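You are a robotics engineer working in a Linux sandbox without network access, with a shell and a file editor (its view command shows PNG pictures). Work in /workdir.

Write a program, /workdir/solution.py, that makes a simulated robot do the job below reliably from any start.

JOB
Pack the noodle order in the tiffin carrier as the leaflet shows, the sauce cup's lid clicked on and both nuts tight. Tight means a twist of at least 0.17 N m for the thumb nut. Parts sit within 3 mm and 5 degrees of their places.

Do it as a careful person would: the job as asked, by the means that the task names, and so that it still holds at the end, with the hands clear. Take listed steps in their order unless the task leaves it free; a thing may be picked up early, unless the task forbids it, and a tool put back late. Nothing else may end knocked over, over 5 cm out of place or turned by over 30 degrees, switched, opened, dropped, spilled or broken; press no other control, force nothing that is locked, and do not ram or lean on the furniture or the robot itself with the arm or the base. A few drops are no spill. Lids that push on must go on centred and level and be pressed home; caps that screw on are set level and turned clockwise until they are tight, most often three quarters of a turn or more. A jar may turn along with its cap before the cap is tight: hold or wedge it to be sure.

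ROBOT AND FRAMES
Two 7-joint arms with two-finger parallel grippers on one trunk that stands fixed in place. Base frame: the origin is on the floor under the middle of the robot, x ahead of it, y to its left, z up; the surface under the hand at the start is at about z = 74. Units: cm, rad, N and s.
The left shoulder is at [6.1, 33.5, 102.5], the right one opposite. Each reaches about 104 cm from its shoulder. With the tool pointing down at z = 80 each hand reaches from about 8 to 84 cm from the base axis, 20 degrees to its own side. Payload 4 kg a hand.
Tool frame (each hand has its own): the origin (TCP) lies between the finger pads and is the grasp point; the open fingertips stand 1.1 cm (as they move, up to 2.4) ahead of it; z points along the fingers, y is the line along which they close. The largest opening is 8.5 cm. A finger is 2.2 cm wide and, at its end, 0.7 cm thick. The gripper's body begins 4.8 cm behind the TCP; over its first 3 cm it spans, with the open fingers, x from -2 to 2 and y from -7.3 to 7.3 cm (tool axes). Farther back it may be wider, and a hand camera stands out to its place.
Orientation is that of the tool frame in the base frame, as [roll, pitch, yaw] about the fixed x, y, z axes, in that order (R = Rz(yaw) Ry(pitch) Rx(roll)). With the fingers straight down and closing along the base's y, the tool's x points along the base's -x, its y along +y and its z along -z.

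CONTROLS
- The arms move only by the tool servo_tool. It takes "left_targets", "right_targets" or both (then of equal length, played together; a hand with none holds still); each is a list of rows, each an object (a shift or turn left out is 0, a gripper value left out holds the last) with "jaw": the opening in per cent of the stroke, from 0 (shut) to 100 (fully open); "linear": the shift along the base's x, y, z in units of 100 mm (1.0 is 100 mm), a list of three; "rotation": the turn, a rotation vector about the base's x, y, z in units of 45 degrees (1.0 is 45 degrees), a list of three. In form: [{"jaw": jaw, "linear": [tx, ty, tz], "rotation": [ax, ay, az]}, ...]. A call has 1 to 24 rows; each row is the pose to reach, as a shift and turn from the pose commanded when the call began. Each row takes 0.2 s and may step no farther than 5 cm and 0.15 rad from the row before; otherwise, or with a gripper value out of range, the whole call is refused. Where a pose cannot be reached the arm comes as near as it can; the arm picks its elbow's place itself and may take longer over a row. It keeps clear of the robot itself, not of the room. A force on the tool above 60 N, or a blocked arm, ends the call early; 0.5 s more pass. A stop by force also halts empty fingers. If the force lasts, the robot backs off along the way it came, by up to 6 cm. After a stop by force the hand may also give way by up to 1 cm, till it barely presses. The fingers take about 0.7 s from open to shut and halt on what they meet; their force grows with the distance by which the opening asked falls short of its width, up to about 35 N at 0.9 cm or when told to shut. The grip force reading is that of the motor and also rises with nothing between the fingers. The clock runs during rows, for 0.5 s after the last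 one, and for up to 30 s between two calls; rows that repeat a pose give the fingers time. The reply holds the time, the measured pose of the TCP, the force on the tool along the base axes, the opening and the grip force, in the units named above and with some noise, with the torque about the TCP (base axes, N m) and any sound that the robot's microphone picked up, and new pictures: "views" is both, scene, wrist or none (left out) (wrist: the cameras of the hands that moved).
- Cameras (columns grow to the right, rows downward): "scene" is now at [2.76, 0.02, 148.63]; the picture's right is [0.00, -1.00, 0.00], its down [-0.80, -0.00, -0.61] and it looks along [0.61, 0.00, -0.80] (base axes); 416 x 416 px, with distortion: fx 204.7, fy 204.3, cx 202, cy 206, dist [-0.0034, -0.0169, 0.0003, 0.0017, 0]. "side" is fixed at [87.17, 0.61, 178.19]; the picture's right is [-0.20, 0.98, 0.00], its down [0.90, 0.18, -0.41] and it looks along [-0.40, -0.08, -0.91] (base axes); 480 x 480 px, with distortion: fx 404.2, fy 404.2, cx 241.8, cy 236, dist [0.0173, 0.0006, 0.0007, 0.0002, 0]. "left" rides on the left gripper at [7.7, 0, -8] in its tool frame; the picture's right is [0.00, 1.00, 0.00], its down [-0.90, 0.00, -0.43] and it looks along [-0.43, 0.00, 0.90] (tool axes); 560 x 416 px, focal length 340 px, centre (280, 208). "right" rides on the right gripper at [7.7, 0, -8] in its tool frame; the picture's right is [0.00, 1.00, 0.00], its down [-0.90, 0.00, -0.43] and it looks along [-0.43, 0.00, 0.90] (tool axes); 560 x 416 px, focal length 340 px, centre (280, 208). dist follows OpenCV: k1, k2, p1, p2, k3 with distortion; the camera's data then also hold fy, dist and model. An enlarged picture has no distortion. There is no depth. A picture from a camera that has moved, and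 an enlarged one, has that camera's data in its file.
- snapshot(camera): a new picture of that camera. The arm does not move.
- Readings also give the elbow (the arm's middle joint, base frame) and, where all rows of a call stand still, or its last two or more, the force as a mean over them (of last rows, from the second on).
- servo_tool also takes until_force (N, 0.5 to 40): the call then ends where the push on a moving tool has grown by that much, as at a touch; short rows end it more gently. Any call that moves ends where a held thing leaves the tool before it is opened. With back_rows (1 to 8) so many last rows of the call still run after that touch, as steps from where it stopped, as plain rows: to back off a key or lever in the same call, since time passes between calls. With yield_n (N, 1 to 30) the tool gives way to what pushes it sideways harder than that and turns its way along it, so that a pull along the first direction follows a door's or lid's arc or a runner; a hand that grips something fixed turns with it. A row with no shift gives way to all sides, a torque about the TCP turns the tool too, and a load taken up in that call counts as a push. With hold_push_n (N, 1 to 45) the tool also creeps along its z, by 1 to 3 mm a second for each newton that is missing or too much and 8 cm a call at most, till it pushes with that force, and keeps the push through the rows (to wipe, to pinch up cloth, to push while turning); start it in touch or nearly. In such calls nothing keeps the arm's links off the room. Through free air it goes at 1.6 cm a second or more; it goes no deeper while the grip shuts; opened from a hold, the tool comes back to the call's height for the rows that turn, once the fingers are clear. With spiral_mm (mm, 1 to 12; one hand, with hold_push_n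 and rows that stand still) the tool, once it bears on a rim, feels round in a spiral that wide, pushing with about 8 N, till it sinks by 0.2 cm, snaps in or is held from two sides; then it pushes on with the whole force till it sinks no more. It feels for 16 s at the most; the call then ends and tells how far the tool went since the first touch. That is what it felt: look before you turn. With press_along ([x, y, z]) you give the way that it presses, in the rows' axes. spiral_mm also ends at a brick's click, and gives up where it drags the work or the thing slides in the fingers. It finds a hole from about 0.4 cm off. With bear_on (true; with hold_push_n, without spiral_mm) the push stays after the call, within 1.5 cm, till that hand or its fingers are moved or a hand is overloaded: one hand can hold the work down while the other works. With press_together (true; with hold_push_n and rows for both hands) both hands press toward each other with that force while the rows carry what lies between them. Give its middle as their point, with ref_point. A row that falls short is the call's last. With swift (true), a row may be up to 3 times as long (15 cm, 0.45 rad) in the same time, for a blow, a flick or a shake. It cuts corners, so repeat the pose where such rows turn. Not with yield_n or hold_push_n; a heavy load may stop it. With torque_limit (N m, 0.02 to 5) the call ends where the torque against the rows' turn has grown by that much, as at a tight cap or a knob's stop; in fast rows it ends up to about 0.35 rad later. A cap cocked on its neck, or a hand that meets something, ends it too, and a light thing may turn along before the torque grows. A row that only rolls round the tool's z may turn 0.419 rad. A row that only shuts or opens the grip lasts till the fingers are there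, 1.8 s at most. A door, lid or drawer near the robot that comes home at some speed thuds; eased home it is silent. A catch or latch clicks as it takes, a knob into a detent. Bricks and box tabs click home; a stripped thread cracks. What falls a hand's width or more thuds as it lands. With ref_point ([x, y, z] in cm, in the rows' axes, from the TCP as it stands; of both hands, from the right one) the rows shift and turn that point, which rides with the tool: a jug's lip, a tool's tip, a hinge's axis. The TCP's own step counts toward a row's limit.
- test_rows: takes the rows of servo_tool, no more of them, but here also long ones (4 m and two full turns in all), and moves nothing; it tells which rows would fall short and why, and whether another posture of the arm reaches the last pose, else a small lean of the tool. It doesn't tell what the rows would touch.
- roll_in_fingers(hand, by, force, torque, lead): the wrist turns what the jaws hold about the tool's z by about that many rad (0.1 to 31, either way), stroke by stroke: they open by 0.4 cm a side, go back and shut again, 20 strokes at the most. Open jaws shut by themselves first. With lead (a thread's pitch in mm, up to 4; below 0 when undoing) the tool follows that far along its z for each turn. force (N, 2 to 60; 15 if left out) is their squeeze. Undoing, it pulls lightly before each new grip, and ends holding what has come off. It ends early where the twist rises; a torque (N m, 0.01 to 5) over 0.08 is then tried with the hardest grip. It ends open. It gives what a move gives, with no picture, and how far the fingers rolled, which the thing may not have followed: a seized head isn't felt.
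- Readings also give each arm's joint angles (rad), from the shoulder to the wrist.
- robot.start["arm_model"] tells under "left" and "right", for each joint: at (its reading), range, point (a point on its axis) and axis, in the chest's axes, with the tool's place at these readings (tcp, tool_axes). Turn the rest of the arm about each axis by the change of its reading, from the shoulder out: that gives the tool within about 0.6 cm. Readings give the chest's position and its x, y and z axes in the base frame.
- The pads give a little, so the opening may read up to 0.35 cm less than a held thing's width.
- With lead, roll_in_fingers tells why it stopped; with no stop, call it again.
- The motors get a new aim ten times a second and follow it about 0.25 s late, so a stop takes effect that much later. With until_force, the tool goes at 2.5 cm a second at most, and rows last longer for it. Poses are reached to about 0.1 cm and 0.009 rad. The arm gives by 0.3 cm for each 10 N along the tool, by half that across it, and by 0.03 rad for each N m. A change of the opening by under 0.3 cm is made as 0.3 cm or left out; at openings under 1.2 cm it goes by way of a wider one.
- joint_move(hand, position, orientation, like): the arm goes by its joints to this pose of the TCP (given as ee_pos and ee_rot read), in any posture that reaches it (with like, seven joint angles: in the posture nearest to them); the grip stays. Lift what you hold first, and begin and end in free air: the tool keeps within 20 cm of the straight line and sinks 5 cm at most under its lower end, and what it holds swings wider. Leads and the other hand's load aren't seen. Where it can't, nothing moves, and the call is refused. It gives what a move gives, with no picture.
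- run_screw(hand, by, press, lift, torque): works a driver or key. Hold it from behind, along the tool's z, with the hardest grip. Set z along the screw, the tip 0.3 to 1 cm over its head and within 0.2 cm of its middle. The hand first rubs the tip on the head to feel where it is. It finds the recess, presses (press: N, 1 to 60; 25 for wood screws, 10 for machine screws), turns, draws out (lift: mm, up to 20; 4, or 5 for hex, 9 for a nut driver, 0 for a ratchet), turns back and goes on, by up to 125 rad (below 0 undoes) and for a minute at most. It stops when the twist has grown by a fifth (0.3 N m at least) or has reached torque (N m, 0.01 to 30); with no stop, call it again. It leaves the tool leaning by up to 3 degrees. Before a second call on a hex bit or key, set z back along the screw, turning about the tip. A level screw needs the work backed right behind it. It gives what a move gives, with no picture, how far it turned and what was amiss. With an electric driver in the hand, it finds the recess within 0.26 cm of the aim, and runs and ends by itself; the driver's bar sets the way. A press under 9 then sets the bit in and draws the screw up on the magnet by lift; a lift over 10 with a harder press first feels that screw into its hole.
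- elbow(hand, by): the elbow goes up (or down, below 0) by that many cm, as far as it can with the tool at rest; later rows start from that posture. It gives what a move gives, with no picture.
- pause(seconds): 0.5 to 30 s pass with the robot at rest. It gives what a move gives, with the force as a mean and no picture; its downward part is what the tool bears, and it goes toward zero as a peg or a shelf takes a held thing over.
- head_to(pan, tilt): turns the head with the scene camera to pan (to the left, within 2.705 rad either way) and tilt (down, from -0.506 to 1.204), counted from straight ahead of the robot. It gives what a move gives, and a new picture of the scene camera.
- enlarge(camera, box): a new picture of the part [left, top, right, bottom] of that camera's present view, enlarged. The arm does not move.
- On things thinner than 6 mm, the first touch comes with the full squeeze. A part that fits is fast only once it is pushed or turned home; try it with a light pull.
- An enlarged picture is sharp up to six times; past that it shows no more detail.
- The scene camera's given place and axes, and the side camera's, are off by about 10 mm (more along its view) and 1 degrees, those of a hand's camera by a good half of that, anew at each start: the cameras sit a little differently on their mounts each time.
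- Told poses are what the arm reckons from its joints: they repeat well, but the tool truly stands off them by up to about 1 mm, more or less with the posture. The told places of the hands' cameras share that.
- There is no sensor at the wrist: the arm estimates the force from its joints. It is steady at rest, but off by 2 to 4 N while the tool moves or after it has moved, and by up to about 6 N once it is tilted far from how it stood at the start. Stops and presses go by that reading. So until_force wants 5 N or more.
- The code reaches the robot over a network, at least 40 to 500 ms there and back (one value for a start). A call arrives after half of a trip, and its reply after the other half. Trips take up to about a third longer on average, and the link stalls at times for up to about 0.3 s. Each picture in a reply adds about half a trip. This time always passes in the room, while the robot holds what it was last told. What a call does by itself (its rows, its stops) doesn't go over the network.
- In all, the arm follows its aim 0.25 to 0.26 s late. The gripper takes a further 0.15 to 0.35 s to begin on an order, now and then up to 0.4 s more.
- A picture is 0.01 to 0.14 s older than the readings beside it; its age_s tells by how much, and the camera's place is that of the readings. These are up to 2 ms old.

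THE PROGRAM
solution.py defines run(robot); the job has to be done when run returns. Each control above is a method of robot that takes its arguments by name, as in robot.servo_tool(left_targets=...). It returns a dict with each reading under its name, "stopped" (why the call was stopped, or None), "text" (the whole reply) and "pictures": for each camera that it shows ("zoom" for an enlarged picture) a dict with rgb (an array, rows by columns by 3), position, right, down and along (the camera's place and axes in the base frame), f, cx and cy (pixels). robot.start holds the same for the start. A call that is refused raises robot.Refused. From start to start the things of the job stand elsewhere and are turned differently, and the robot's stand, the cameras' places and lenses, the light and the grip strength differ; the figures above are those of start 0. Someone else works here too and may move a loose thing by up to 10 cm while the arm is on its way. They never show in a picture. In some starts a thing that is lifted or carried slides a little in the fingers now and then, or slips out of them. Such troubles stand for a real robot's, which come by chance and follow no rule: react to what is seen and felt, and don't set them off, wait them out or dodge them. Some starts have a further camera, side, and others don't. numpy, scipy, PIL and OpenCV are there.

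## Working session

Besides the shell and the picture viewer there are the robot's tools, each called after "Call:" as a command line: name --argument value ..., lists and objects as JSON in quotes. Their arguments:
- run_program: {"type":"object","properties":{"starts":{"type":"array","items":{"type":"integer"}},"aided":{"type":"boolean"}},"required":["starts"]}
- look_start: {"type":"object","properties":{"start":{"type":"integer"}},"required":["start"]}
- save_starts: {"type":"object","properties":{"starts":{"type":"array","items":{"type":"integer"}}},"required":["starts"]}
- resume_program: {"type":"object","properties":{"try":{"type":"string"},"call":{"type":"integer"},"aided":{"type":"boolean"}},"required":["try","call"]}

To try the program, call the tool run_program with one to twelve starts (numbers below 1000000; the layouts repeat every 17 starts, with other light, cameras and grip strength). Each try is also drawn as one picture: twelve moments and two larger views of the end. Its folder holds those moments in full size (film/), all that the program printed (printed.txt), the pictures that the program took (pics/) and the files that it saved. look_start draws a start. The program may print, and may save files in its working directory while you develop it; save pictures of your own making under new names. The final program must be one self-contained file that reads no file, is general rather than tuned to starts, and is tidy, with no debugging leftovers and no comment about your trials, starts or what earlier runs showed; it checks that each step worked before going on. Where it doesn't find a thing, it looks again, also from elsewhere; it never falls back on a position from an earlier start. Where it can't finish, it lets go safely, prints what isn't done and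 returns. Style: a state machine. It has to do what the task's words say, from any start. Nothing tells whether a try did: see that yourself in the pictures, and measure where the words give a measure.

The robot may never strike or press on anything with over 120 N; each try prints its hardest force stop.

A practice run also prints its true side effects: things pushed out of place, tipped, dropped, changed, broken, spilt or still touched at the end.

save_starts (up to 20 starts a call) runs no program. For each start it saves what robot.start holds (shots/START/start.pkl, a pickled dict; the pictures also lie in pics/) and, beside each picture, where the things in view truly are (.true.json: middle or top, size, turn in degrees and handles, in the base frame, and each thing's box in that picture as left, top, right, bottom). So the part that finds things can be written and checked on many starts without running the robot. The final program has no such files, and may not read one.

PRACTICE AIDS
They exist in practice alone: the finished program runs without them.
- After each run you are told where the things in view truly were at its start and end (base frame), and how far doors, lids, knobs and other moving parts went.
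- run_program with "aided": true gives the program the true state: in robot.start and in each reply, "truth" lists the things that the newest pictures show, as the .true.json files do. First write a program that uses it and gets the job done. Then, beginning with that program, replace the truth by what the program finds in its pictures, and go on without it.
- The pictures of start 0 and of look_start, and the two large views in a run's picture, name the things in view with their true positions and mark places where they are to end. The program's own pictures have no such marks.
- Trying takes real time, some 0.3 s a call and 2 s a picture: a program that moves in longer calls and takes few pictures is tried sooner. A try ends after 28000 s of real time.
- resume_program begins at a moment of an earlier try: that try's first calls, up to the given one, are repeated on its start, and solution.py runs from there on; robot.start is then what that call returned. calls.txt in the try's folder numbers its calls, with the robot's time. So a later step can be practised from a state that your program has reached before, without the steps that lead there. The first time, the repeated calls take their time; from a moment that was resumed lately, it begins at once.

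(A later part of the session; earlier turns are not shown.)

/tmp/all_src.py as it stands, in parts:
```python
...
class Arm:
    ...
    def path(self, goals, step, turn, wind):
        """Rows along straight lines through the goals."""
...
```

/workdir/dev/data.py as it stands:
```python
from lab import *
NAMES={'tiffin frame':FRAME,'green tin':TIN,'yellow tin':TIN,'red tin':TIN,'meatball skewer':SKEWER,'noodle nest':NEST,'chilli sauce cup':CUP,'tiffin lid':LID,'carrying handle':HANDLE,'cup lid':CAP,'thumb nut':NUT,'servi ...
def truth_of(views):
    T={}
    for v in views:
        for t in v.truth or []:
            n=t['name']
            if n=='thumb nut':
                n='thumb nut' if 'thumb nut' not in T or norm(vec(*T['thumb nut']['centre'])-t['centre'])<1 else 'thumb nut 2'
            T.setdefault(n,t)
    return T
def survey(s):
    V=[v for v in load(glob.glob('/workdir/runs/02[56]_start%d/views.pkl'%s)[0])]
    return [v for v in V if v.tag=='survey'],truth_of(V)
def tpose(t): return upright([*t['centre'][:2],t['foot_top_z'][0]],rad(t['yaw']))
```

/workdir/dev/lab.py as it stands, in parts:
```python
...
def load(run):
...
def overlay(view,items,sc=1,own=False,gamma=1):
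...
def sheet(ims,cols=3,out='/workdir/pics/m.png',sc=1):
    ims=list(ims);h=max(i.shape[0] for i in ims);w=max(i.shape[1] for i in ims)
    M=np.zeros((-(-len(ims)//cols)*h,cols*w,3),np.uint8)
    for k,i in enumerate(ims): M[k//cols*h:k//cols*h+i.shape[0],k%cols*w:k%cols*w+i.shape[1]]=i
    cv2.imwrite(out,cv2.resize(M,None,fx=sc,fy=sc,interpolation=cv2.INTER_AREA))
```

```bash
cd /workdir; cat dev/t_nut.py dev/t_n2.py dev/col.py dev/tab.py; python3 dev/tab.py 2>/dev/null | head -60; ls runs
```

```text
MOUNTS={'right': ([8.175, 0.1773, -8.5732], [-0.34036, -0.34951, 1.54221]), 'left': ([7.2517, 0.2412, -8.292], [-0.35634, -0.34608, 1.54428])}
def setup(robot,handle_on=False):
    robot.start['truth']=[]
    C=Cell(robot);P=C.P
    for k,(p,r) in MOUNTS.items(): C.arms[k].mount=Pose(p,turned(r))
    def add(n,sh,p,y): P[n]=Part(n,sh);P[n].pose=upright(p,rad(y))
    add('tiffin frame',FRAME,[61.81,-5.21,74],-93.1)
    add('red tin',TIN,[61.81,-5.21,84.4],-93.1);add('tiffin lid',LID,[61.81,-5.21,89],0)
    add('carrying handle',HANDLE,[61.81,-5.21,89.9] if handle_on else [65.4,33.6,74],-93.1 if handle_on else 31)
    add('nut0',NUT,[76.4,-41.6,74],0);add('nut1',NUT,[67.8,-37.7,74],0)
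    return C
def run(robot):
    s=C=setup(robot);P=C.P;A=C.arms['left'];F=P['tiffin frame'];part=P['carrying handle'];ear=BAR_TOP;z=15.6
    best=None
    for g in s.takes(A,part,lambda g:abs(g.pitch)==.35):
        for flip in EITHER_WAY:
            q=F.pose@upright([0,0,ROD_TOP-ear+3],flip)@g.pose
            m=min(A.margin(q),6)
            if best is None or m>best[0]+.5: best=(m,g,flip,q)
    m,g,flip,q=best;dbg('plan',part.name,m,g.pitch)
    s.rods(A,q)
    held=s.pick(A,part,g)
    at=lambda h:F.pose@upright([0,0,h],flip)@held.inv()
    A.move(*route(A,at(ROD_TOP-ear+3),Clearance(s.pts(part),1.6,part.shape,held)),rest=1)
    held=s.inhand(A,part,held)
    near=min(SIDES,key=lambda k:norm(F.pose([k*ROD_X,0,19])-(A.pose@CAMERA).p))
    _TAG[0]='tip';A.zoom(F.pose([[near*ROD_X,0,19.3],[near*ROD_X,0,19.3+3]]),40)
    def down(h,**k):
        want=F.pose@upright([0,0,h],flip);now=A.pose@held;hole=vec(0,0,ear)
        q=A.pose.moved(want(hole)-now(hole));dbg('  off',(want.inv()@now).p,rotvec_of(want.R.T@now.R)*1000)
        n=math.ceil(norm(q.p-A.pose.p)/1);rows=[Pose([*q.p[:2],zz],q.R) for zz in np.linspace(A.pose.p[2],q.p[2],n+1)[1:]]
        return A.play(rows+rows[-1:]*2,**k)
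    down(ROD_TOP-ear+.8);_TAG[0]='tip';A.zoom(F.pose([[near*ROD_X,0,19.3]]),60)
    down(ROD_TOP-ear-.6,until_force=6);_TAG[0]='tip';A.zoom(F.pose([[near*ROD_X,0,19.3]]),60)
    s.inhand(A,part,held)
    r=down(z-.5,until_force=6);dbg('seat at',(A.pose@held).p[2]-74);A.still()
    s.inhand(A,part,held);part.pose=F.pose@upright([0,0,z],flip);part.packed=True
    A.grip(g.opening,4);A.move(backed(A.pose,6),rest=1);_TAG[0]='after';A.snapshot();s.truth(part.name,'tiffin frame')
    A=C.use('right');F=P['tiffin frame'].pose
    k=min(SIDES,key=lambda k:F([k,0,0])[1]);q=max((F@tool_pose([k*ROD_X,0,26],y) for y in EITHER_WAY),key=A.margin)
    A.move(*route(A,q,Clearance(C.pts(),8.5)),jaw=8.6,rest=1);_TAG[0]='nut';A.snapshot();A.zoom(F([[k*ROD_X,0,19]]),40)
    part=P['nut1'];held=C.pick(A,part,C.takes(A,part)[0])
    held=Pose(held.p,DOWN);at=lambda h:Pose(F([k*ROD_X,0,h])-q.R@held.p,q.R)
    A.move(*route(A,at(23.5),Clearance(C.pts(part),2.4,NUT,held)),rest=1);A.snapshot();A.zoom(F([[k*ROD_X,0,19],[k*ROD_X,0,23]]),30)
    A.move(at(20.3),step=1,rest=1);A.zoom(F([[k*ROD_X,0,19],[k*ROD_X,0,21]]),30);dbg('HELD',held.p,F([k*ROD_X,0,0]))

def run(robot):
    s=C=setup(robot,True);A=C.arms['right'];P=C.P;B=C.arms['left']
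    def nut():
        r=robot.snapshot(camera='right');_note('s',r)
        return [t['yaw'] for t in r['truth'] if t['name']=='tiffin frame' or t['name']=='thumb nut' and t['centre'][2]>80]
    A.move(A.pose.up(1.5),tool_pose([61.35,-12.16,97],rad(-40)),rest=1)
    A.move(tool_pose([61.35,-12.16,94.9],rad(-40)),step=.5,rest=1,wind=False)
    F=upright([61.8,-5.25,74],rad(86))
    g=Grip((ROD_X,0,18.9),18.3,0,.6,1.2,.5)
    for y,p in((0,.5),(0,-.5),(math.pi,.5),(math.pi,-.5)):
        g=Grip((ROD_X,0,18.9),18.3,y,.6,1.2,p);q=F@g.pose
        if q.R[1,2]<0 and q.R[1,0]>0: break
    dbg(q,B.margin(q))
    B.move(*route(B,backed(q,6),Clearance(C.pts(),3)),jaw=3,rest=1);_TAG[0]='hold';B.snapshot()
    B.move(q,step=1,rest=1);B.grip(0,5);B.snapshot()
    r=robot.snapshot(camera='scene')
    A.grip(0,6)
    def turn(a,n=1,**k):
        q=A.pose;A.play([Pose([61.35,-12.16,94.9],rz(-a*(i+1)/n)@q.R) for i in range(n)],**k);t=[A.torque[2]];y=nut();A.still();t+=[A.torque[2]]
        dbg('TURN tool %.1f'%math.degrees(yaw_and_lean(A.pose)[0]),y,np.array(t),'%.2f'%np.mean(t),A.opening)
    for k in range(3): turn(.5,2)
    for k in range(4): turn(.6,12,torque_limit=.25)
    for k in range(3): turn(.4,8,torque_limit=.35)
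    for k in range(3): turn(.2,2)
from data import *
import collections
S=collections.defaultdict(list)
G=np.array([[x,y,74] for x in np.arange(40,86,1.5) for y in np.arange(-48,42,1.5)])
def samp(v,pts):
    ok=v.shows(pts)
    if ok.mean()<.8: return None
    return np.median(v.sample(v.log,v.project(pts[ok])[None])[0],0)
def disc(r,z,x=0): return np.vstack([ring((x,0,z),r*k,12)[:,:3] for k in(.5,1)])
for s in range(17,34):
    V,T=survey(s)
    for v in V:
        ok=v.shows(G);px=v.sample(v.log,v.project(G[ok])[None])[0];ref=np.median(px,0)
        c=px-px[:,1:2];ref=ref[1]+np.median(c,0)
        S['ref'].append(np.r_[ref[0]-ref[1],ref[2]-ref[1],ref[1]])
        for n,t in T.items():
            p=upright(t['centre'],rad(t['yaw']));h=t['size'][2]/2
            P={'cup lid':[('cap',disc(1.8,.5))],'chilli sauce cup':[('sauce',disc(1.0,.6))],'noodle nest':[('nest',disc(1.6,.9))],
               'meatball skewer':[('ball',np.vstack([disc(.5,0,k*2.45) for k in(-1,0,1)]))],'tiffin lid':[('lid',disc(4,-.3)[12:]),('knob',disc(.4,.8))],
               'thumb nut':[('nut',disc(.7,.3))],'thumb nut 2':[('nut',disc(.7,.3))],'carrying handle':[('grip',line((-1.8,0,2.72),(1.8,0,2.72),12)[:,:3])],
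               'serving board':[('board',disc(3,.4))],'tiffin frame':[('base',disc(4,-8.8))]}.get(n,[])
            if n.endswith(' tin'):
                e=p.inv()(v.camera.p);d=bearing(e)
                if norm(e[:2])/e[2]>.45: P=[(n,np.array([5.25*heading(d+a)+UP*z for a in np.linspace(-.6,.6,9) for z in(-1,0,1)]))]
            for k,pts in P:
                c=samp(v,p(pts))
                if c is not None: c=c-ref;S[k].append([c[0]-c[1],c[2]-c[1],c[1]])
for k,a in S.items():
    a=np.array(a);print('%-11s'%k,len(a),' | '.join(' '.join('%5.2f'%x for x in np.percentile(a[:,i],[3,15,50,85,97])) for i in range(3)))
import json,pickle,glob
for s in range(17):
    d=pickle.load(open(f'shots/{s}/start.pkl','rb'))
    print('== start',s,list(d['pictures']),'L',d['left_ee_pos'],'R',d['right_ee_pos'],d['head pan, tilt'],d['chest position'], d['pictures']['scene']['rgb'].shape, d['pictures']['scene']['f'], d['pictures']['left']['f'])
    t=json.load(open(f'shots/{s}/pics/000_scene.true.json'))['things']
    for o in t:
        print('   %-18s'%o['name'],o['centre'],o['size'],o['yaw'],o['tilt'],o['foot_top_z'], '' if 'box' in o else 'NOBOX')
== start 0 ['scene', 'right', 'left', 'side'] L [44.9, 9.96, 105.88] R [56.45, -44.64, 100.11] [0.002, 0.92] [0.01, 0.0, 102.49] (416, 416, 3) 204.7 340.1
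   tiffin frame       [63.9, -1.0, 83.6] [16.2, 11.2, 19.3] -5.0 0 [74.0, 93.3] 
   green tin          [43.7, 23.7, 76.6] [15.8, 10.8, 5.2] 50.0 0 [74.0, 79.2] 
   yellow tin         [64.1, -21.3, 76.6] [15.8, 10.8, 5.2] -123.0 0 [74.0, 79.2] 
   red tin            [64.7, 21.4, 76.6] [15.8, 10.8, 5.2] -98.0 0 [74.0, 79.2] 
   meatball skewer    [48.7, -4.6, 76.0] [9.2, 2.6, 2.6] -5.0 14 [73.6, 78.4] 
   noodle nest        [41.9, -14.6, 75.9] [5.3, 5.2, 2.9] 68.0 14 [73.7, 78.1] 
   chilli sauce cup   [48.4, -38.0, 75.4] [4.9, 4.9, 2.8] -62.0 0 [74.0, 76.8] 
   tiffin lid         [46.7, -26.6, 75.2] [10.8, 10.8, 2.4] 168.0 0 [74.0, 76.4] 
   carrying handle    [56.7, 38.2, 77.5] [16.0, 2.4, 7.0] -167.0 0 [74.0, 81.0] 
   cup lid            [68.6, -40.5, 74.5] [5.5, 5.5, 1.0] -67.0 0 [74.0, 75.0] 
   thumb nut          [40.1, -41.5, 74.7] [2.4, 2.3, 1.4] 150.0 0 [74.0, 75.4] 
   thumb nut          [50.9, -45.3, 74.7] [2.4, 2.3, 1.4] -58.0 0 [74.0, 75.4] 
   serving board      [44.0, -3.0, 74.4] [20.0, 8.5, 0.8] -90.0 0 [74.0, 74.8] 
   handle board       [28.7, -69.3, 81.3] [19.8, 1.2, 11.0] -90.0 0 [75.8, 86.8] 
== start 1 ['scene', 'right', 'left', 'side'] L [44.41, 11.82, 104.71] R [46.37, -28.49, 104.61] [-0.038, 0.97] [-0.01, -0.01, 102.49] (416, 416, 3) 225.4 340.1
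   tiffin frame       [61.9, -5.2, 83.6] [16.2, 11.2, 19.3] -93.0 0 [74.0, 93.3] 
   green tin          [43.9, 29.0, 76.6] [15.8, 10.8, 5.2] -113.0 0 [74.0, 79.2] 
   yellow tin         [60.0, -25.6, 76.6] [15.8, 10.8, 5.2] -78.0 0 [74.0, 79.2] 
   red tin            [62.5, 15.4, 76.6] [15.8, 10.8, 5.2] -64.0 0 [74.0, 79.2] 
   meatball skewer    [37.1, 12.1, 75.3] [9.2, 2.6, 2.6] -79.0 0 [74.0, 76.6] 
   noodle nest        [51.1, -5.8, 75.9] [5.3, 5.2, 2.9] -116.0 15 [73.6, 78.2] 
   chilli sauce cup   [52.0, -41.4, 75.4] [4.9, 4.9, 2.8] -110.0 0 [74.0, 76.8] 
   tiffin lid         [44.4, -24.6, 75.2] [10.8, 10.8, 2.4] 158.0 0 [74.0, 76.4] 
   carrying handle    [65.4, 33.6, 77.5] [16.0, 2.4, 7.0] 31.0 0 [74.0, 81.0] 
   cup lid            [75.4, -33.5, 74.5] [5.5, 5.5, 1.0] 173.0 0 [74.0, 75.0] 
   thumb nut          [76.4, -41.6, 74.7] [2.4, 2.3, 1.4] 109.0 0 [74.0, 75.4] NOBOX
   thumb nut          [67.8, -37.7, 74.7] [2.4, 2.3, 1.4] -28.0 0 [74.0, 75.4] 
   serving board      [45.8, 0.5, 74.4] [20.0, 8.5, 0.8] -94.0 0 [74.0, 74.8] 
== start 2 ['scene', 'right', 'left', 'side'] L [53.32, 10.57, 101.88] R [46.82, -41.7, 106.94] [-0.115, 0.916] [0.01, -0.0, 102.48] (416, 416, 3) 205.7 340.1
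   tiffin frame       [73.5, -10.9, 83.6] [16.2, 11.2, 19.3] -19.0 0 [74.0, 93.3] 
   green tin          [55.1, 16.7, 76.6] [15.8, 10.8, 5.2] 7.0 0 [74.0, 79.2] 
   yellow tin         [73.9, -28.9, 76.6] [15.8, 10.8, 5.2] -91.0 0 [74.0, 79.2] 
   red tin            [71.9, 7.6, 76.6] [15.8, 10.8, 5.2] -81.0 0 [74.0, 79.2] 
   meatball skewer    [48.3, -23.2, 75.3] [9.2, 2.6, 2.6] 89.0 0 [74.0, 76.6] 
   noodle nest        [55.1, -13.2, 76.2] [5.3, 5.2, 2.9] -31.0 0 [74.8, 77.7] 
   chilli sauce cup   [60.1, -48.8, 75.4] [4.9, 4.9, 2.8] 62.0 0 [74.0, 76.8] 
   tiffin lid         [58.5, -27.5, 75.2] [10.8, 10.8, 2.4] -9.0 0 [74.0, 76.4] 
   carrying handle    [64.8, 35.7, 77.5] [16.0, 2.4, 7.0] 45.0 0 [74.0, 81.0] 
   cup lid            [72.1, -42.4, 74.5] [5.5, 5.5, 1.0] -81.0 0 [74.0, 75.0] 
   thumb nut          [83.0, -50.1, 74.7] [2.4, 2.3, 1.4] 47.0 0 [74.0, 75.4] NOBOX
   thumb nut          [56.9, -37.6, 74.7] [2.4, 2.3, 1.4] 84.0 0 [74.0, 75.4] NOBOX
   serving board      [55.0, -2.9, 74.4] [20.0, 8.5, 0.8] -106.0 0 [74.0, 74.8] 
   handle board       [38.7, -74.3, 81.3] [19.8, 1.2, 11.0] -90.0 0 [75.8, 86.8] 
== start 3 ['scene', 'right', 'left', 'side'] L [37.34, 4.07, 104.34] R [47.66, -32.89, 100.75] [-0.002, 0.929] [-0.0, -0.0, 102.49] (416, 416, 3) 217.3 340.1
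   tiffin frame       [63.3, -3.6, 83.6] [16.2, 11.2, 19.3] -118.0 0 [74.0, 93.3] 
   green tin          [44.8, 26.5, 76.6] [15.8, 10.8, 5.2] 5.0 0 [74.0, 79.2] 
   yellow tin         [66.8, -25.3, 76.6] [15.8, 10.8, 5.2] -96.0 0 [74.0, 79.2] 
   red tin            [64.9, 16.8, 76.6] [15.8, 10.8, 5.2] -106.0 0 [74.0, 79.2] 
   meatball skewer    [47.4, 9.2, 76.1] [9.2, 2.6, 2.6] 13.0 0 [74.8, 77.4] 
   noodle nest        [37.5, -2.9, 75.9] [5.3, 5.2, 2.9] -135.0 14 [73.6, 78.2] 
   chilli sauce cup   [45.5, -36.8, 75.4] [4.9, 4.9, 2.8] 172.0 0 [74.0, 76.8] 
   tiffin lid         [51.9, -22.5, 75.2] [10.8, 10.8, 2.4] -24.0 0 [74.0, 76.4] 
   carrying handle    [59.0, 35.9, 77.5] [16.0, 2.4, 7.0] 77.0 0 [74.0, 81.0] 
   cup lid            [53.6, -40.7, 74.5] [5.5, 5.5, 1.0] 22.0 0 [74.0, 75.0] 
   thumb nut          [39.5, -35.7, 74.7] [2.4, 2.3, 1.4] 24.0 0 [74.0, 75.4] 
   thumb nut          [64.2, -41.7, 74.7] [2.4, 2.3, 1.4] -133.0 0 [74.0, 75.4] 
   serving board      [43.5, 0.5, 74.4] [20.0, 8.5, 0.8] -91.0 0 [74.0, 74.8] 
== start 4 ['scene', 'right', 'left', 'side'] L [52.38, 14.51, 99.76] R [45.17, -30.2, 108.52] [-0.099, 0.782] [-0.0, 0.01, 102.47] (416, 416, 3) 204.4 340.1
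   tiffin frame       [63.4, -0.4, 83.6] [16.2, 11.2, 19.3] 91.0 0 [74.0, 93.3] 
002_start1
003_start0
004_start0
005_start0
006_start0
007_start0
008_start0
009_start1
009_start10
009_start11
009_start4
010_start1
010_start10
011_start0
012_start2
013_start1
014_start1
015_start1
016_start1
017_start1
018_start1
019_start1
020_start1
021_start1
022_start1
023_start1
024_start1
025_start17
025_start18
025_start19
025_start20
025_start21
025_start22
025_start23
025_start24
025_start25
026_start26
026_start27
026_start28
026_start29
026_start30
026_start31
026_start32
026_start33
```

```bash
cd /workdir/dev; cat > /tmp/t1.py <<'E'
import sys;sys.path.insert(0,'/workdir/dev')
from data import *
short={'tiffin frame':'F','green tin':'G','yellow tin':'Y','red tin':'R','meatball skewer':'sk','noodle nest':'ne','chilli sauce cup':'cu','tiffin lid':'li','carrying handle':'ha','cup lid':'ca','thumb nut':'n1','thumb nut 2':'n2','serving board':'B'}
for s in range(17,34):
    V,T=survey(s)
    print(s-17,' '.join('%s(%.0f,%.0f%s%s)'%(short[n],*T[n]['centre'][:2],',%.0f'%T[n]['yaw'] if short[n] in('F','G','Y','R','sk','ha','B') else '','/%d'%T[n]['tilt'] if T[n]['tilt'] else '') for n in short if n in T),[n for n in T if n not in short])
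V,T=survey(19)
sheet([overlay(v,[]) for v in V],4,sc=.85)
E
python3 /tmp/t1.py
```

```text
0 F(64,-1,-5) G(44,24,50) Y(64,-21,-123) R(65,21,-98) sk(49,-5,-5/14) ne(42,-15/14) cu(48,-38) li(47,-27) ha(57,38,-167) ca(69,-40) n1(40,-42) n2(51,-45) B(44,-3,-90) ['handle board', 'table number', 'tomato sauce bottle', 'slotted stand', 'gear guard', 'noodle tray', 'leaflet']
1 F(62,-5,-93) G(44,29,-113) Y(60,-26,-78) R(62,15,-64) sk(37,12,-79) ne(51,-6/15) cu(52,-41) li(44,-25) ha(65,34,31) ca(75,-34) n1(76,-42) n2(68,-38) B(46,1,-94) ['handle board', 'noodle tray', 'gear guard', 'leaflet']
2 F(74,-11,-19) G(55,17,7) Y(74,-29,-91) R(72,8,-81) sk(48,-23,89) ne(55,-13) cu(60,-49) li(58,-28) ha(65,36,45) ca(72,-42) n1(83,-50) n2(57,-38) B(55,-3,-106) ['tomato sauce bottle', 'handle board', 'table number', 'slotted stand', 'noodle tray', 'gear guard']
3 F(63,-4,-118) G(45,26,5) Y(67,-25,-96) R(65,17,-106) sk(47,9,13) ne(38,-3/14) cu(46,-37) li(52,-22) ha(59,36,77) ca(54,-41) n1(40,-36) n2(64,-42) B(44,0,-91) ['handle board', 'table number', 'tomato sauce bottle', 'slotted stand', 'gear guard', 'leaflet', 'noodle tray']
4 F(63,-0,91) G(47,26,-72) Y(63,-21,-93) R(65,19,-98) sk(47,7,28/9) ne(46,-8) cu(43,-37) li(45,-25) ha(67,36,-4) ca(73,-42) n1(58,-37) n2(69,-35) B(42,-2,-86) ['handle board', 'table number', 'tomato sauce bottle', 'slotted stand', 'gear guard', 'leaflet', 'noodle tray']
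5 F(66,-4,-167) G(53,22,91) Y(70,-26,-80) R(70,19,-66) sk(46,3,-171) ne(50,-11) cu(49,-38) li(54,-25) ha(57,40,135) ca(90,-32) n1(56,-41) n2(68,-38) B(50,-1,-97) ['handle board', 'tomato sauce bottle', 'table number', 'slotted stand', 'gear guard', 'leaflet']
6 F(59,-3,-119) G(46,26,-96) Y(63,-24,-90) R(62,17,-88) sk(38,3,125/9) ne(44,-11) cu(47,-40) li(47,-23) ha(66,31,-21) ca(56,-37) n1(79,-38) n2(65,-38) B(44,-3,-88) ['handle board', 'table number', 'tomato sauce bottle', 'slotted stand', 'gear guard', 'leaflet', 'noodle tray']
7 F(61,-3,5) G(44,24,66) Y(63,-24,-121) R(63,16,-71) sk(40,-0,24) ne(42,-10) cu(49,-35) li(46,-22) ha(68,33,147) ca(60,-41) n1(70,-40) n2(79,-41) B(43,-4,-99) ['handle board', 'table number', 'tomato sauce bottle', 'slotted stand', 'gear guard', 'noodle tray', 'leaflet']
8 F(63,4,177) G(46,17,-91) Y(65,-24,94) R(68,27,-55) sk(37,-5,79/78) ne(56,-9) cu(40,-42) li(44,-22) ha(49,35,100) ca(64,-40) n1(55,-19) n2(50,-34) B(44,-3,-90) ['handle board', 'table number', 'tomato sauce bottle', 'slotted stand', 'gear guard', 'noodle tray', 'leaflet']
9 F(60,2,108) G(47,21,-157) Y(65,-26,-79) R(66,26,77) sk(41,3,156/15) ne(41,-32) cu(52,-35) li(45,-19) ha(50,38,136) ca(81,-30) n1(75,-40) n2(58,-14) B(45,-1,-95) ['handle board', 'table number', 'tomato sauce bottle', 'slotted stand', 'gear guard', 'leaflet', 'noodle tray']
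10 F(68,-4,-106) G(50,19,-89) Y(67,-24,-87) R(69,17,-103) sk(44,4,41) ne(48,-10) cu(45,-43) li(52,-22) ha(54,33,18) ca(64,-42) n1(83,-39) n2(57,-32) B(48,-2,-90) ['handle board', 'slotted stand', 'gear guard', 'noodle tray', 'leaflet']
11 F(60,-2,25) G(49,21,149) Y(60,-24,-102) R(74,28,17) sk(45,-10,97) ne(37,-12/17) cu(43,-41) li(44,-26) ha(54,42,141) ca(57,-39) n1(50,-40) n2(77,-28) B(42,-3,-90) ['handle board', 'table number', 'tomato sauce bottle', 'slotted stand', 'gear guard', 'leaflet', 'noodle tray']
12 F(65,-11,20) G(51,12,-149) Y(67,-29,-93) R(69,12,84) sk(48,-11,-7) ne(58,-42) cu(69,-46) li(50,-31) ha(83,26,-173) ca(48,-45) n1(83,-48) n2(86,-39) B(49,-8,-94) ['tomato sauce bottle', 'handle board', 'noodle tray', 'gear guard', 'leaflet', 'chilli sauce bottle']
13 F(58,-6,87) G(44,22,100) Y(77,-36,-136) R(61,17,7) sk(43,-4,-44) ne(41,-13/18) cu(71,-16) li(46,-31) ha(62,34,94) ca(61,-21) n1(48,-42) n2(72,-3) B(42,-2,-96) ['handle board', 'tomato sauce bottle', 'slotted stand', 'noodle tray', 'gear guard', 'leaflet']
14 F(61,-8,-100) G(48,19,82) Y(62,-28,167) R(68,30,179) sk(47,-1,171) ne(65,8) cu(41,-41) li(44,-26) ha(36,-1,-90) ca(50,-40) n1(65,-38) n2(78,-42) B(44,-3,-90) ['handle board', 'table number', 'tomato sauce bottle', 'slotted stand', 'gear guard', 'leaflet', 'noodle tray']
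15 F(62,-7,11) G(47,18,-24) Y(62,-24,-85) R(66,11,-87) sk(41,2,159) ne(42,-11) cu(61,-40) li(47,-24) ha(52,33,-165) ca(73,-40) n1(73,-22) n2(79,-27) B(45,-4,-83) ['handle board', 'table number', 'tomato sauce bottle', 'noodle tray', 'gear guard', 'leaflet']
16 F(68,-1,-77) G(49,20,-101) Y(69,-19,13) R(66,21,-70) sk(44,-2,-80/140) ne(54,-5) cu(48,-41) li(52,-22) ha(58,35,16) ca(60,-35) n1(62,-43) n2(70,-35) B(52,-4,-91) ['handle board', 'table number', 'slotted stand', 'chilli sauce bottle', 'gear guard', 'leaflet']
```

View /workdir/pics/m.png

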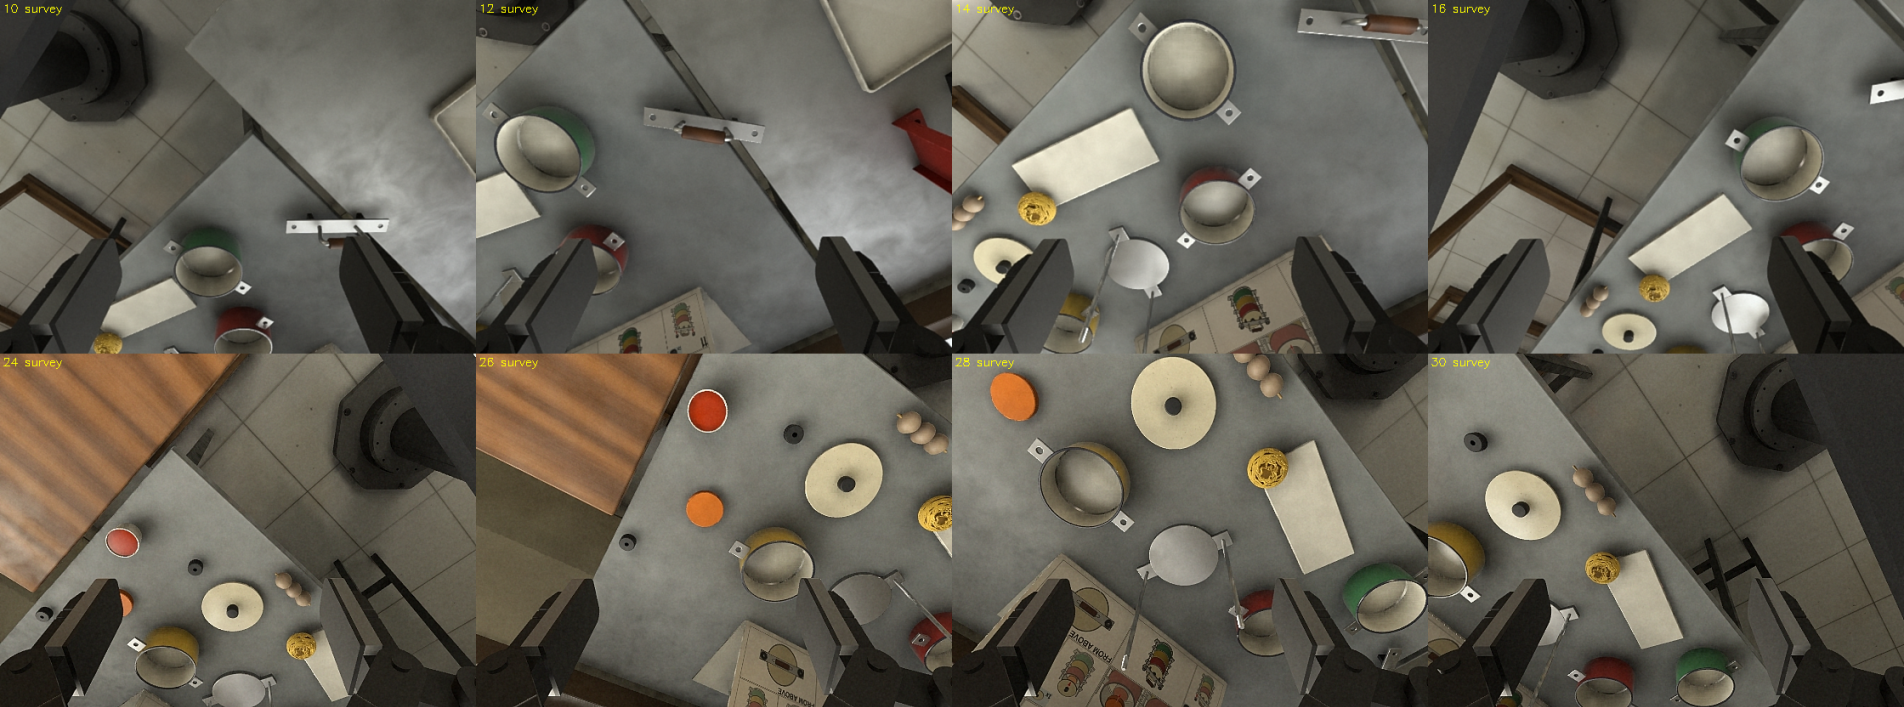

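```bash
cd /workdir/dev; python3 col.py; cat > /tmp/t1.py <<'E'
import sys;sys.path.insert(0,'/workdir/dev')
from data import *
for r in('014','016','017'):
    V=load(r);print(r,[(i,v.call,v.tag,int(v.f)) for i,v in enumerate(V) if v.tag not in('pads','calib')])
E
python3 /tmp/t1.py
```

```text
ref         136 -0.01  0.00  0.02  0.04  0.07 | -0.08 -0.07 -0.04 -0.00  0.02 |  4.79  4.89  5.00  5.19  5.27
base        109 -0.04 -0.01  0.01  0.02  0.02 | -0.04 -0.01  0.01  0.02  0.05 | -0.11 -0.01  0.29  0.46  0.58
green tin   53 -0.36 -0.33 -0.22 -0.14 -0.11 | -0.27 -0.24 -0.17 -0.12 -0.08 | -0.59 -0.50 -0.33 -0.16 -0.07
red tin     67  0.27  0.35  0.53  0.60  0.63 | -0.07 -0.06 -0.04 -0.02 -0.01 | -0.99 -0.95 -0.84 -0.63 -0.47
grip        38  0.17  0.22  0.27  0.30  0.32 | -0.22 -0.21 -0.17 -0.11 -0.08 | -0.57 -0.50 -0.41 -0.26 -0.18
ball        63  0.11  0.11  0.12  0.13  0.14 | -0.15 -0.14 -0.13 -0.12 -0.11 | -0.20 -0.11  0.04  0.15  0.29
board       70 -0.01  0.01  0.02  0.03  0.08 | -0.08 -0.05 -0.04 -0.03 -0.01 |  0.12  0.34  0.44  0.52  0.57
yellow tin  66  0.11  0.13  0.16  0.18  0.19 | -0.65 -0.58 -0.54 -0.43 -0.33 | -0.44 -0.36 -0.25 -0.12 -0.02
nest        65  0.16  0.18  0.20  0.21  0.22 | -0.74 -0.70 -0.65 -0.62 -0.57 | -0.10 -0.01  0.08  0.18  0.27
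sauce       42  0.45  0.56  0.77  0.87  0.89 | -0.45 -0.39 -0.28 -0.12 -0.06 | -0.62 -0.58 -0.48 -0.25 -0.12
lid         63 -0.03 -0.00  0.03  0.05  0.05 | -0.13 -0.12 -0.11 -0.07 -0.03 |  0.34  0.40  0.45  0.51  0.60
knob        77 -0.01 -0.00  0.01  0.02  0.03 | -0.04 -0.01  0.01  0.02  0.03 | -0.73 -0.66 -0.56 -0.46 -0.35
cap         47  0.29  0.33  0.42  0.49  0.52 | -0.72 -0.67 -0.44 -0.32 -0.23 | -0.07 -0.03  0.06  0.17  0.31
nut         111 -0.01 -0.01  0.00  0.01  0.02 |  0.00  0.01  0.01  0.02  0.04 | -0.69 -0.62 -0.48 -0.31 -0.09
014 [(14, 39, 'rods', 340), (15, 40, 'rods', 2048), (16, 41, 'rods', 1664), (17, 44, 'green tin', 453), (18, 46, 'green tin', 365), (19, 50, 'held green tin', 340), (20, 53, 'held green tin', 340), (21, 54, 'tip', 1664), (22, 57, 'tip', 1763), (23, 59, 'tip', 1763), (24, 60, 'held green tin', 340), (25, 63, 'held green tin', 340), (26, 66, 'after', 340), (27, 69, 'meatball skewer', 692), (28, 71, 'meatball skewer', 531), (29, 75, 'held meatball skewer', 340), (30, 78, 'over meatball skewer', 340), (31, 81, 'over meatball skewer', 340), (32, 84, 'over meatball skewer', 340), (33, 86, 'over meatball skewer', 340), (34, 89, 'rods', 340), (35, 90, 'rods', 1664), (36, 91, 'rods', 2021), (37, 94, 'yellow tin', 476), (38, 96, 'yellow tin', 392), (39, 100, 'held yellow tin', 340), (40, 103, 'held yellow tin', 340), (41, 104, 'tip', 1912), (42, 107, 'tip', 1763), (43, 109, 'tip', 1763), (44, 110, 'held yellow tin', 340), (45, 113, 'held yellow tin', 340), (46, 116, 'after', 340), (47, 119, 'noodle nest', 1029), (48, 121, 'noodle nest', 790), (49, 125, 'held noodle nest', 738), (50, 128, 'over noodle nest', 340), (51, 131, 'over noodle nest', 340), (52, 134, 'over noodle nest', 340), (53, 136, 'over noodle nest', 340), (54, 140, 'rods', 340), (55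, 141, 'rods', 1670), (56, 142, 'rods', 2048), (57, 146, 'red tin', 454), (58, 148, 'red tin', 365), (59, 152, 'held red tin', 340), (60, 155, 'held red tin', 340), (61, 156, 'tip', 1780), (62, 159, 'tip', 1763), (63, 161, 'tip', 1763), (64, 162, 'held red tin', 340), (65, 165, 'held red tin', 340), (66, 168, 'after', 340), (67, 171, 'chilli sauce cup', 1080), (68, 173, 'chilli sauce cup', 817), (69, 177, 'held chilli sauce cup', 777), (70, 180, 'over chilli sauce cup', 340), (71, 183, 'over chilli sauce cup', 340), (72, 186, 'over chilli sauce cup', 340), (73, 188, 'over chilli sauce cup', 340), (74, 190, 'cup lid', 1101), (75, 192, 'cup lid', 837), (76, 196, 'held cup lid', 857), (77, 199, 'over cup lid', 340), (78, 202, 'over cup lid', 340), (79, 204, 'over cup lid', 340)]
016 [(14, 39, 'rods', 340), (15, 40, 'rods', 2048), (16, 41, 'rods', 1670), (17, 44, 'green tin', 452), (18, 46, 'green tin', 367), (19, 50, 'held green tin', 340), (20, 53, 'held green tin', 340), (21, 54, 'tip', 1684), (22, 57, 'tip', 1763), (23, 59, 'tip', 1763), (24, 60, 'held green tin', 340), (25, 63, 'held green tin', 340), (26, 66, 'after', 340), (27, 69, 'meatball skewer', 686), (28, 71, 'meatball skewer', 530), (29, 75, 'held meatball skewer', 340), (30, 78, 'over meatball skewer', 340), (31, 81, 'over meatball skewer', 340), (32, 84, 'over meatball skewer', 340), (33, 86, 'over meatball skewer', 340), (34, 89, 'rods', 340), (35, 90, 'rods', 1664), (36, 91, 'rods', 2048), (37, 94, 'yellow tin', 475), (38, 96, 'yellow tin', 390), (39, 100, 'held yellow tin', 340), (40, 103, 'held yellow tin', 340), (41, 104, 'tip', 1885), (42, 107, 'tip', 1763), (43, 109, 'tip', 1763), (44, 110, 'held yellow tin', 340), (45, 113, 'held yellow tin', 340), (46, 116, 'after', 340), (47, 119, 'noodle nest', 1032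), (48, 121, 'noodle nest', 786), (49, 125, 'held noodle nest', 740), (50, 128, 'over noodle nest', 340), (51, 131, 'over noodle nest', 340), (52, 134, 'over noodle nest', 340), (53, 136, 'over noodle nest', 340), (54, 140, 'rods', 340), (55, 141, 'rods', 1684), (56, 142, 'rods', 2021), (57, 146, 'red tin', 454), (58, 148, 'red tin', 367), (59, 152, 'held red tin', 340), (60, 155, 'held red tin', 340), (61, 156, 'tip', 1725), (62, 159, 'tip', 1763), (63, 161, 'tip', 1763), (64, 162, 'held red tin', 340), (65, 165, 'held red tin', 340), (66, 168, 'after', 340), (67, 171, 'chilli sauce cup', 1076), (68, 173, 'chilli sauce cup', 821), (69, 177, 'held chilli sauce cup', 777), (70, 180, 'over chilli sauce cup', 340), (71, 183, 'over chilli sauce cup', 340), (72, 186, 'over chilli sauce cup', 340), (73, 188, 'over chilli sauce cup', 340), (74, 190, 'cup lid', 1094), (75, 192, 'cup lid', 842), (76, 196, 'held cup lid', 857), (77, 199, 'over cup lid', 340), (78, 202, 'over cup lid', 340), (79, 205, 'over cup lid', 340), (80, 210, 'over cup lid', 340), (81, 213, 'over cup lid', 340), (82, 216, 'over cup lid', 340), (83, 218, 'over cup lid', 340), (84, 220, 'tiffin lid', 702), (85, 222, 'tiffin lid', 554), (86, 226, 'held tiffin lid', 340), (87, 229, 'over tiffin lid', 340), (88, 232, 'over tiffin lid', 340), (89, 235, 'over tiffin lid', 340), (90, 237, 'over tiffin lid', 340)]
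017 [(0, 3, 'rods', 340), (1, 4, 'rods', 2026), (2, 5, 'rods', 2048), (3, 8, 'carrying handle', 521), (4, 10, 'carrying handle', 427), (5, 14, 'held carrying handle', 340), (6, 17, 'held carrying handle', 340), (7, 18, 'tip', 1521), (8, 20, 'tip', 1175), (9, 22, 'tip', 1179), (10, 23, 'held carrying handle', 340), (11, 26, 'held carrying handle', 340), (12, 29, 'after', 340), (13, 32, 'nut', 340), (14, 33, 'nut', 1763), (15, 35, 'nut1', 1670), (16, 37, 'nut1', 1331), (17, 41, 'held nut1', 1360), (18, 43, 'held nut1', 340), (19, 44, 'held nut1', 1347), (20, 46, 'held nut1', 1600)]
```

```bash
cd /workdir/dev; cat > /tmp/t1.py <<'E'
import sys;sys.path.insert(0,'/workdir/dev')
from data import *
V=load('016');W=load('017')
sheet([overlay(v,[]) for v in [V[14],V[15],V[16],V[20],V[21],V[22],W[6],W[8],W[13],W[14],W[17],W[20]]],4,sc=.85)
E
python3 /tmp/t1.py
```

```text
(no output)
```

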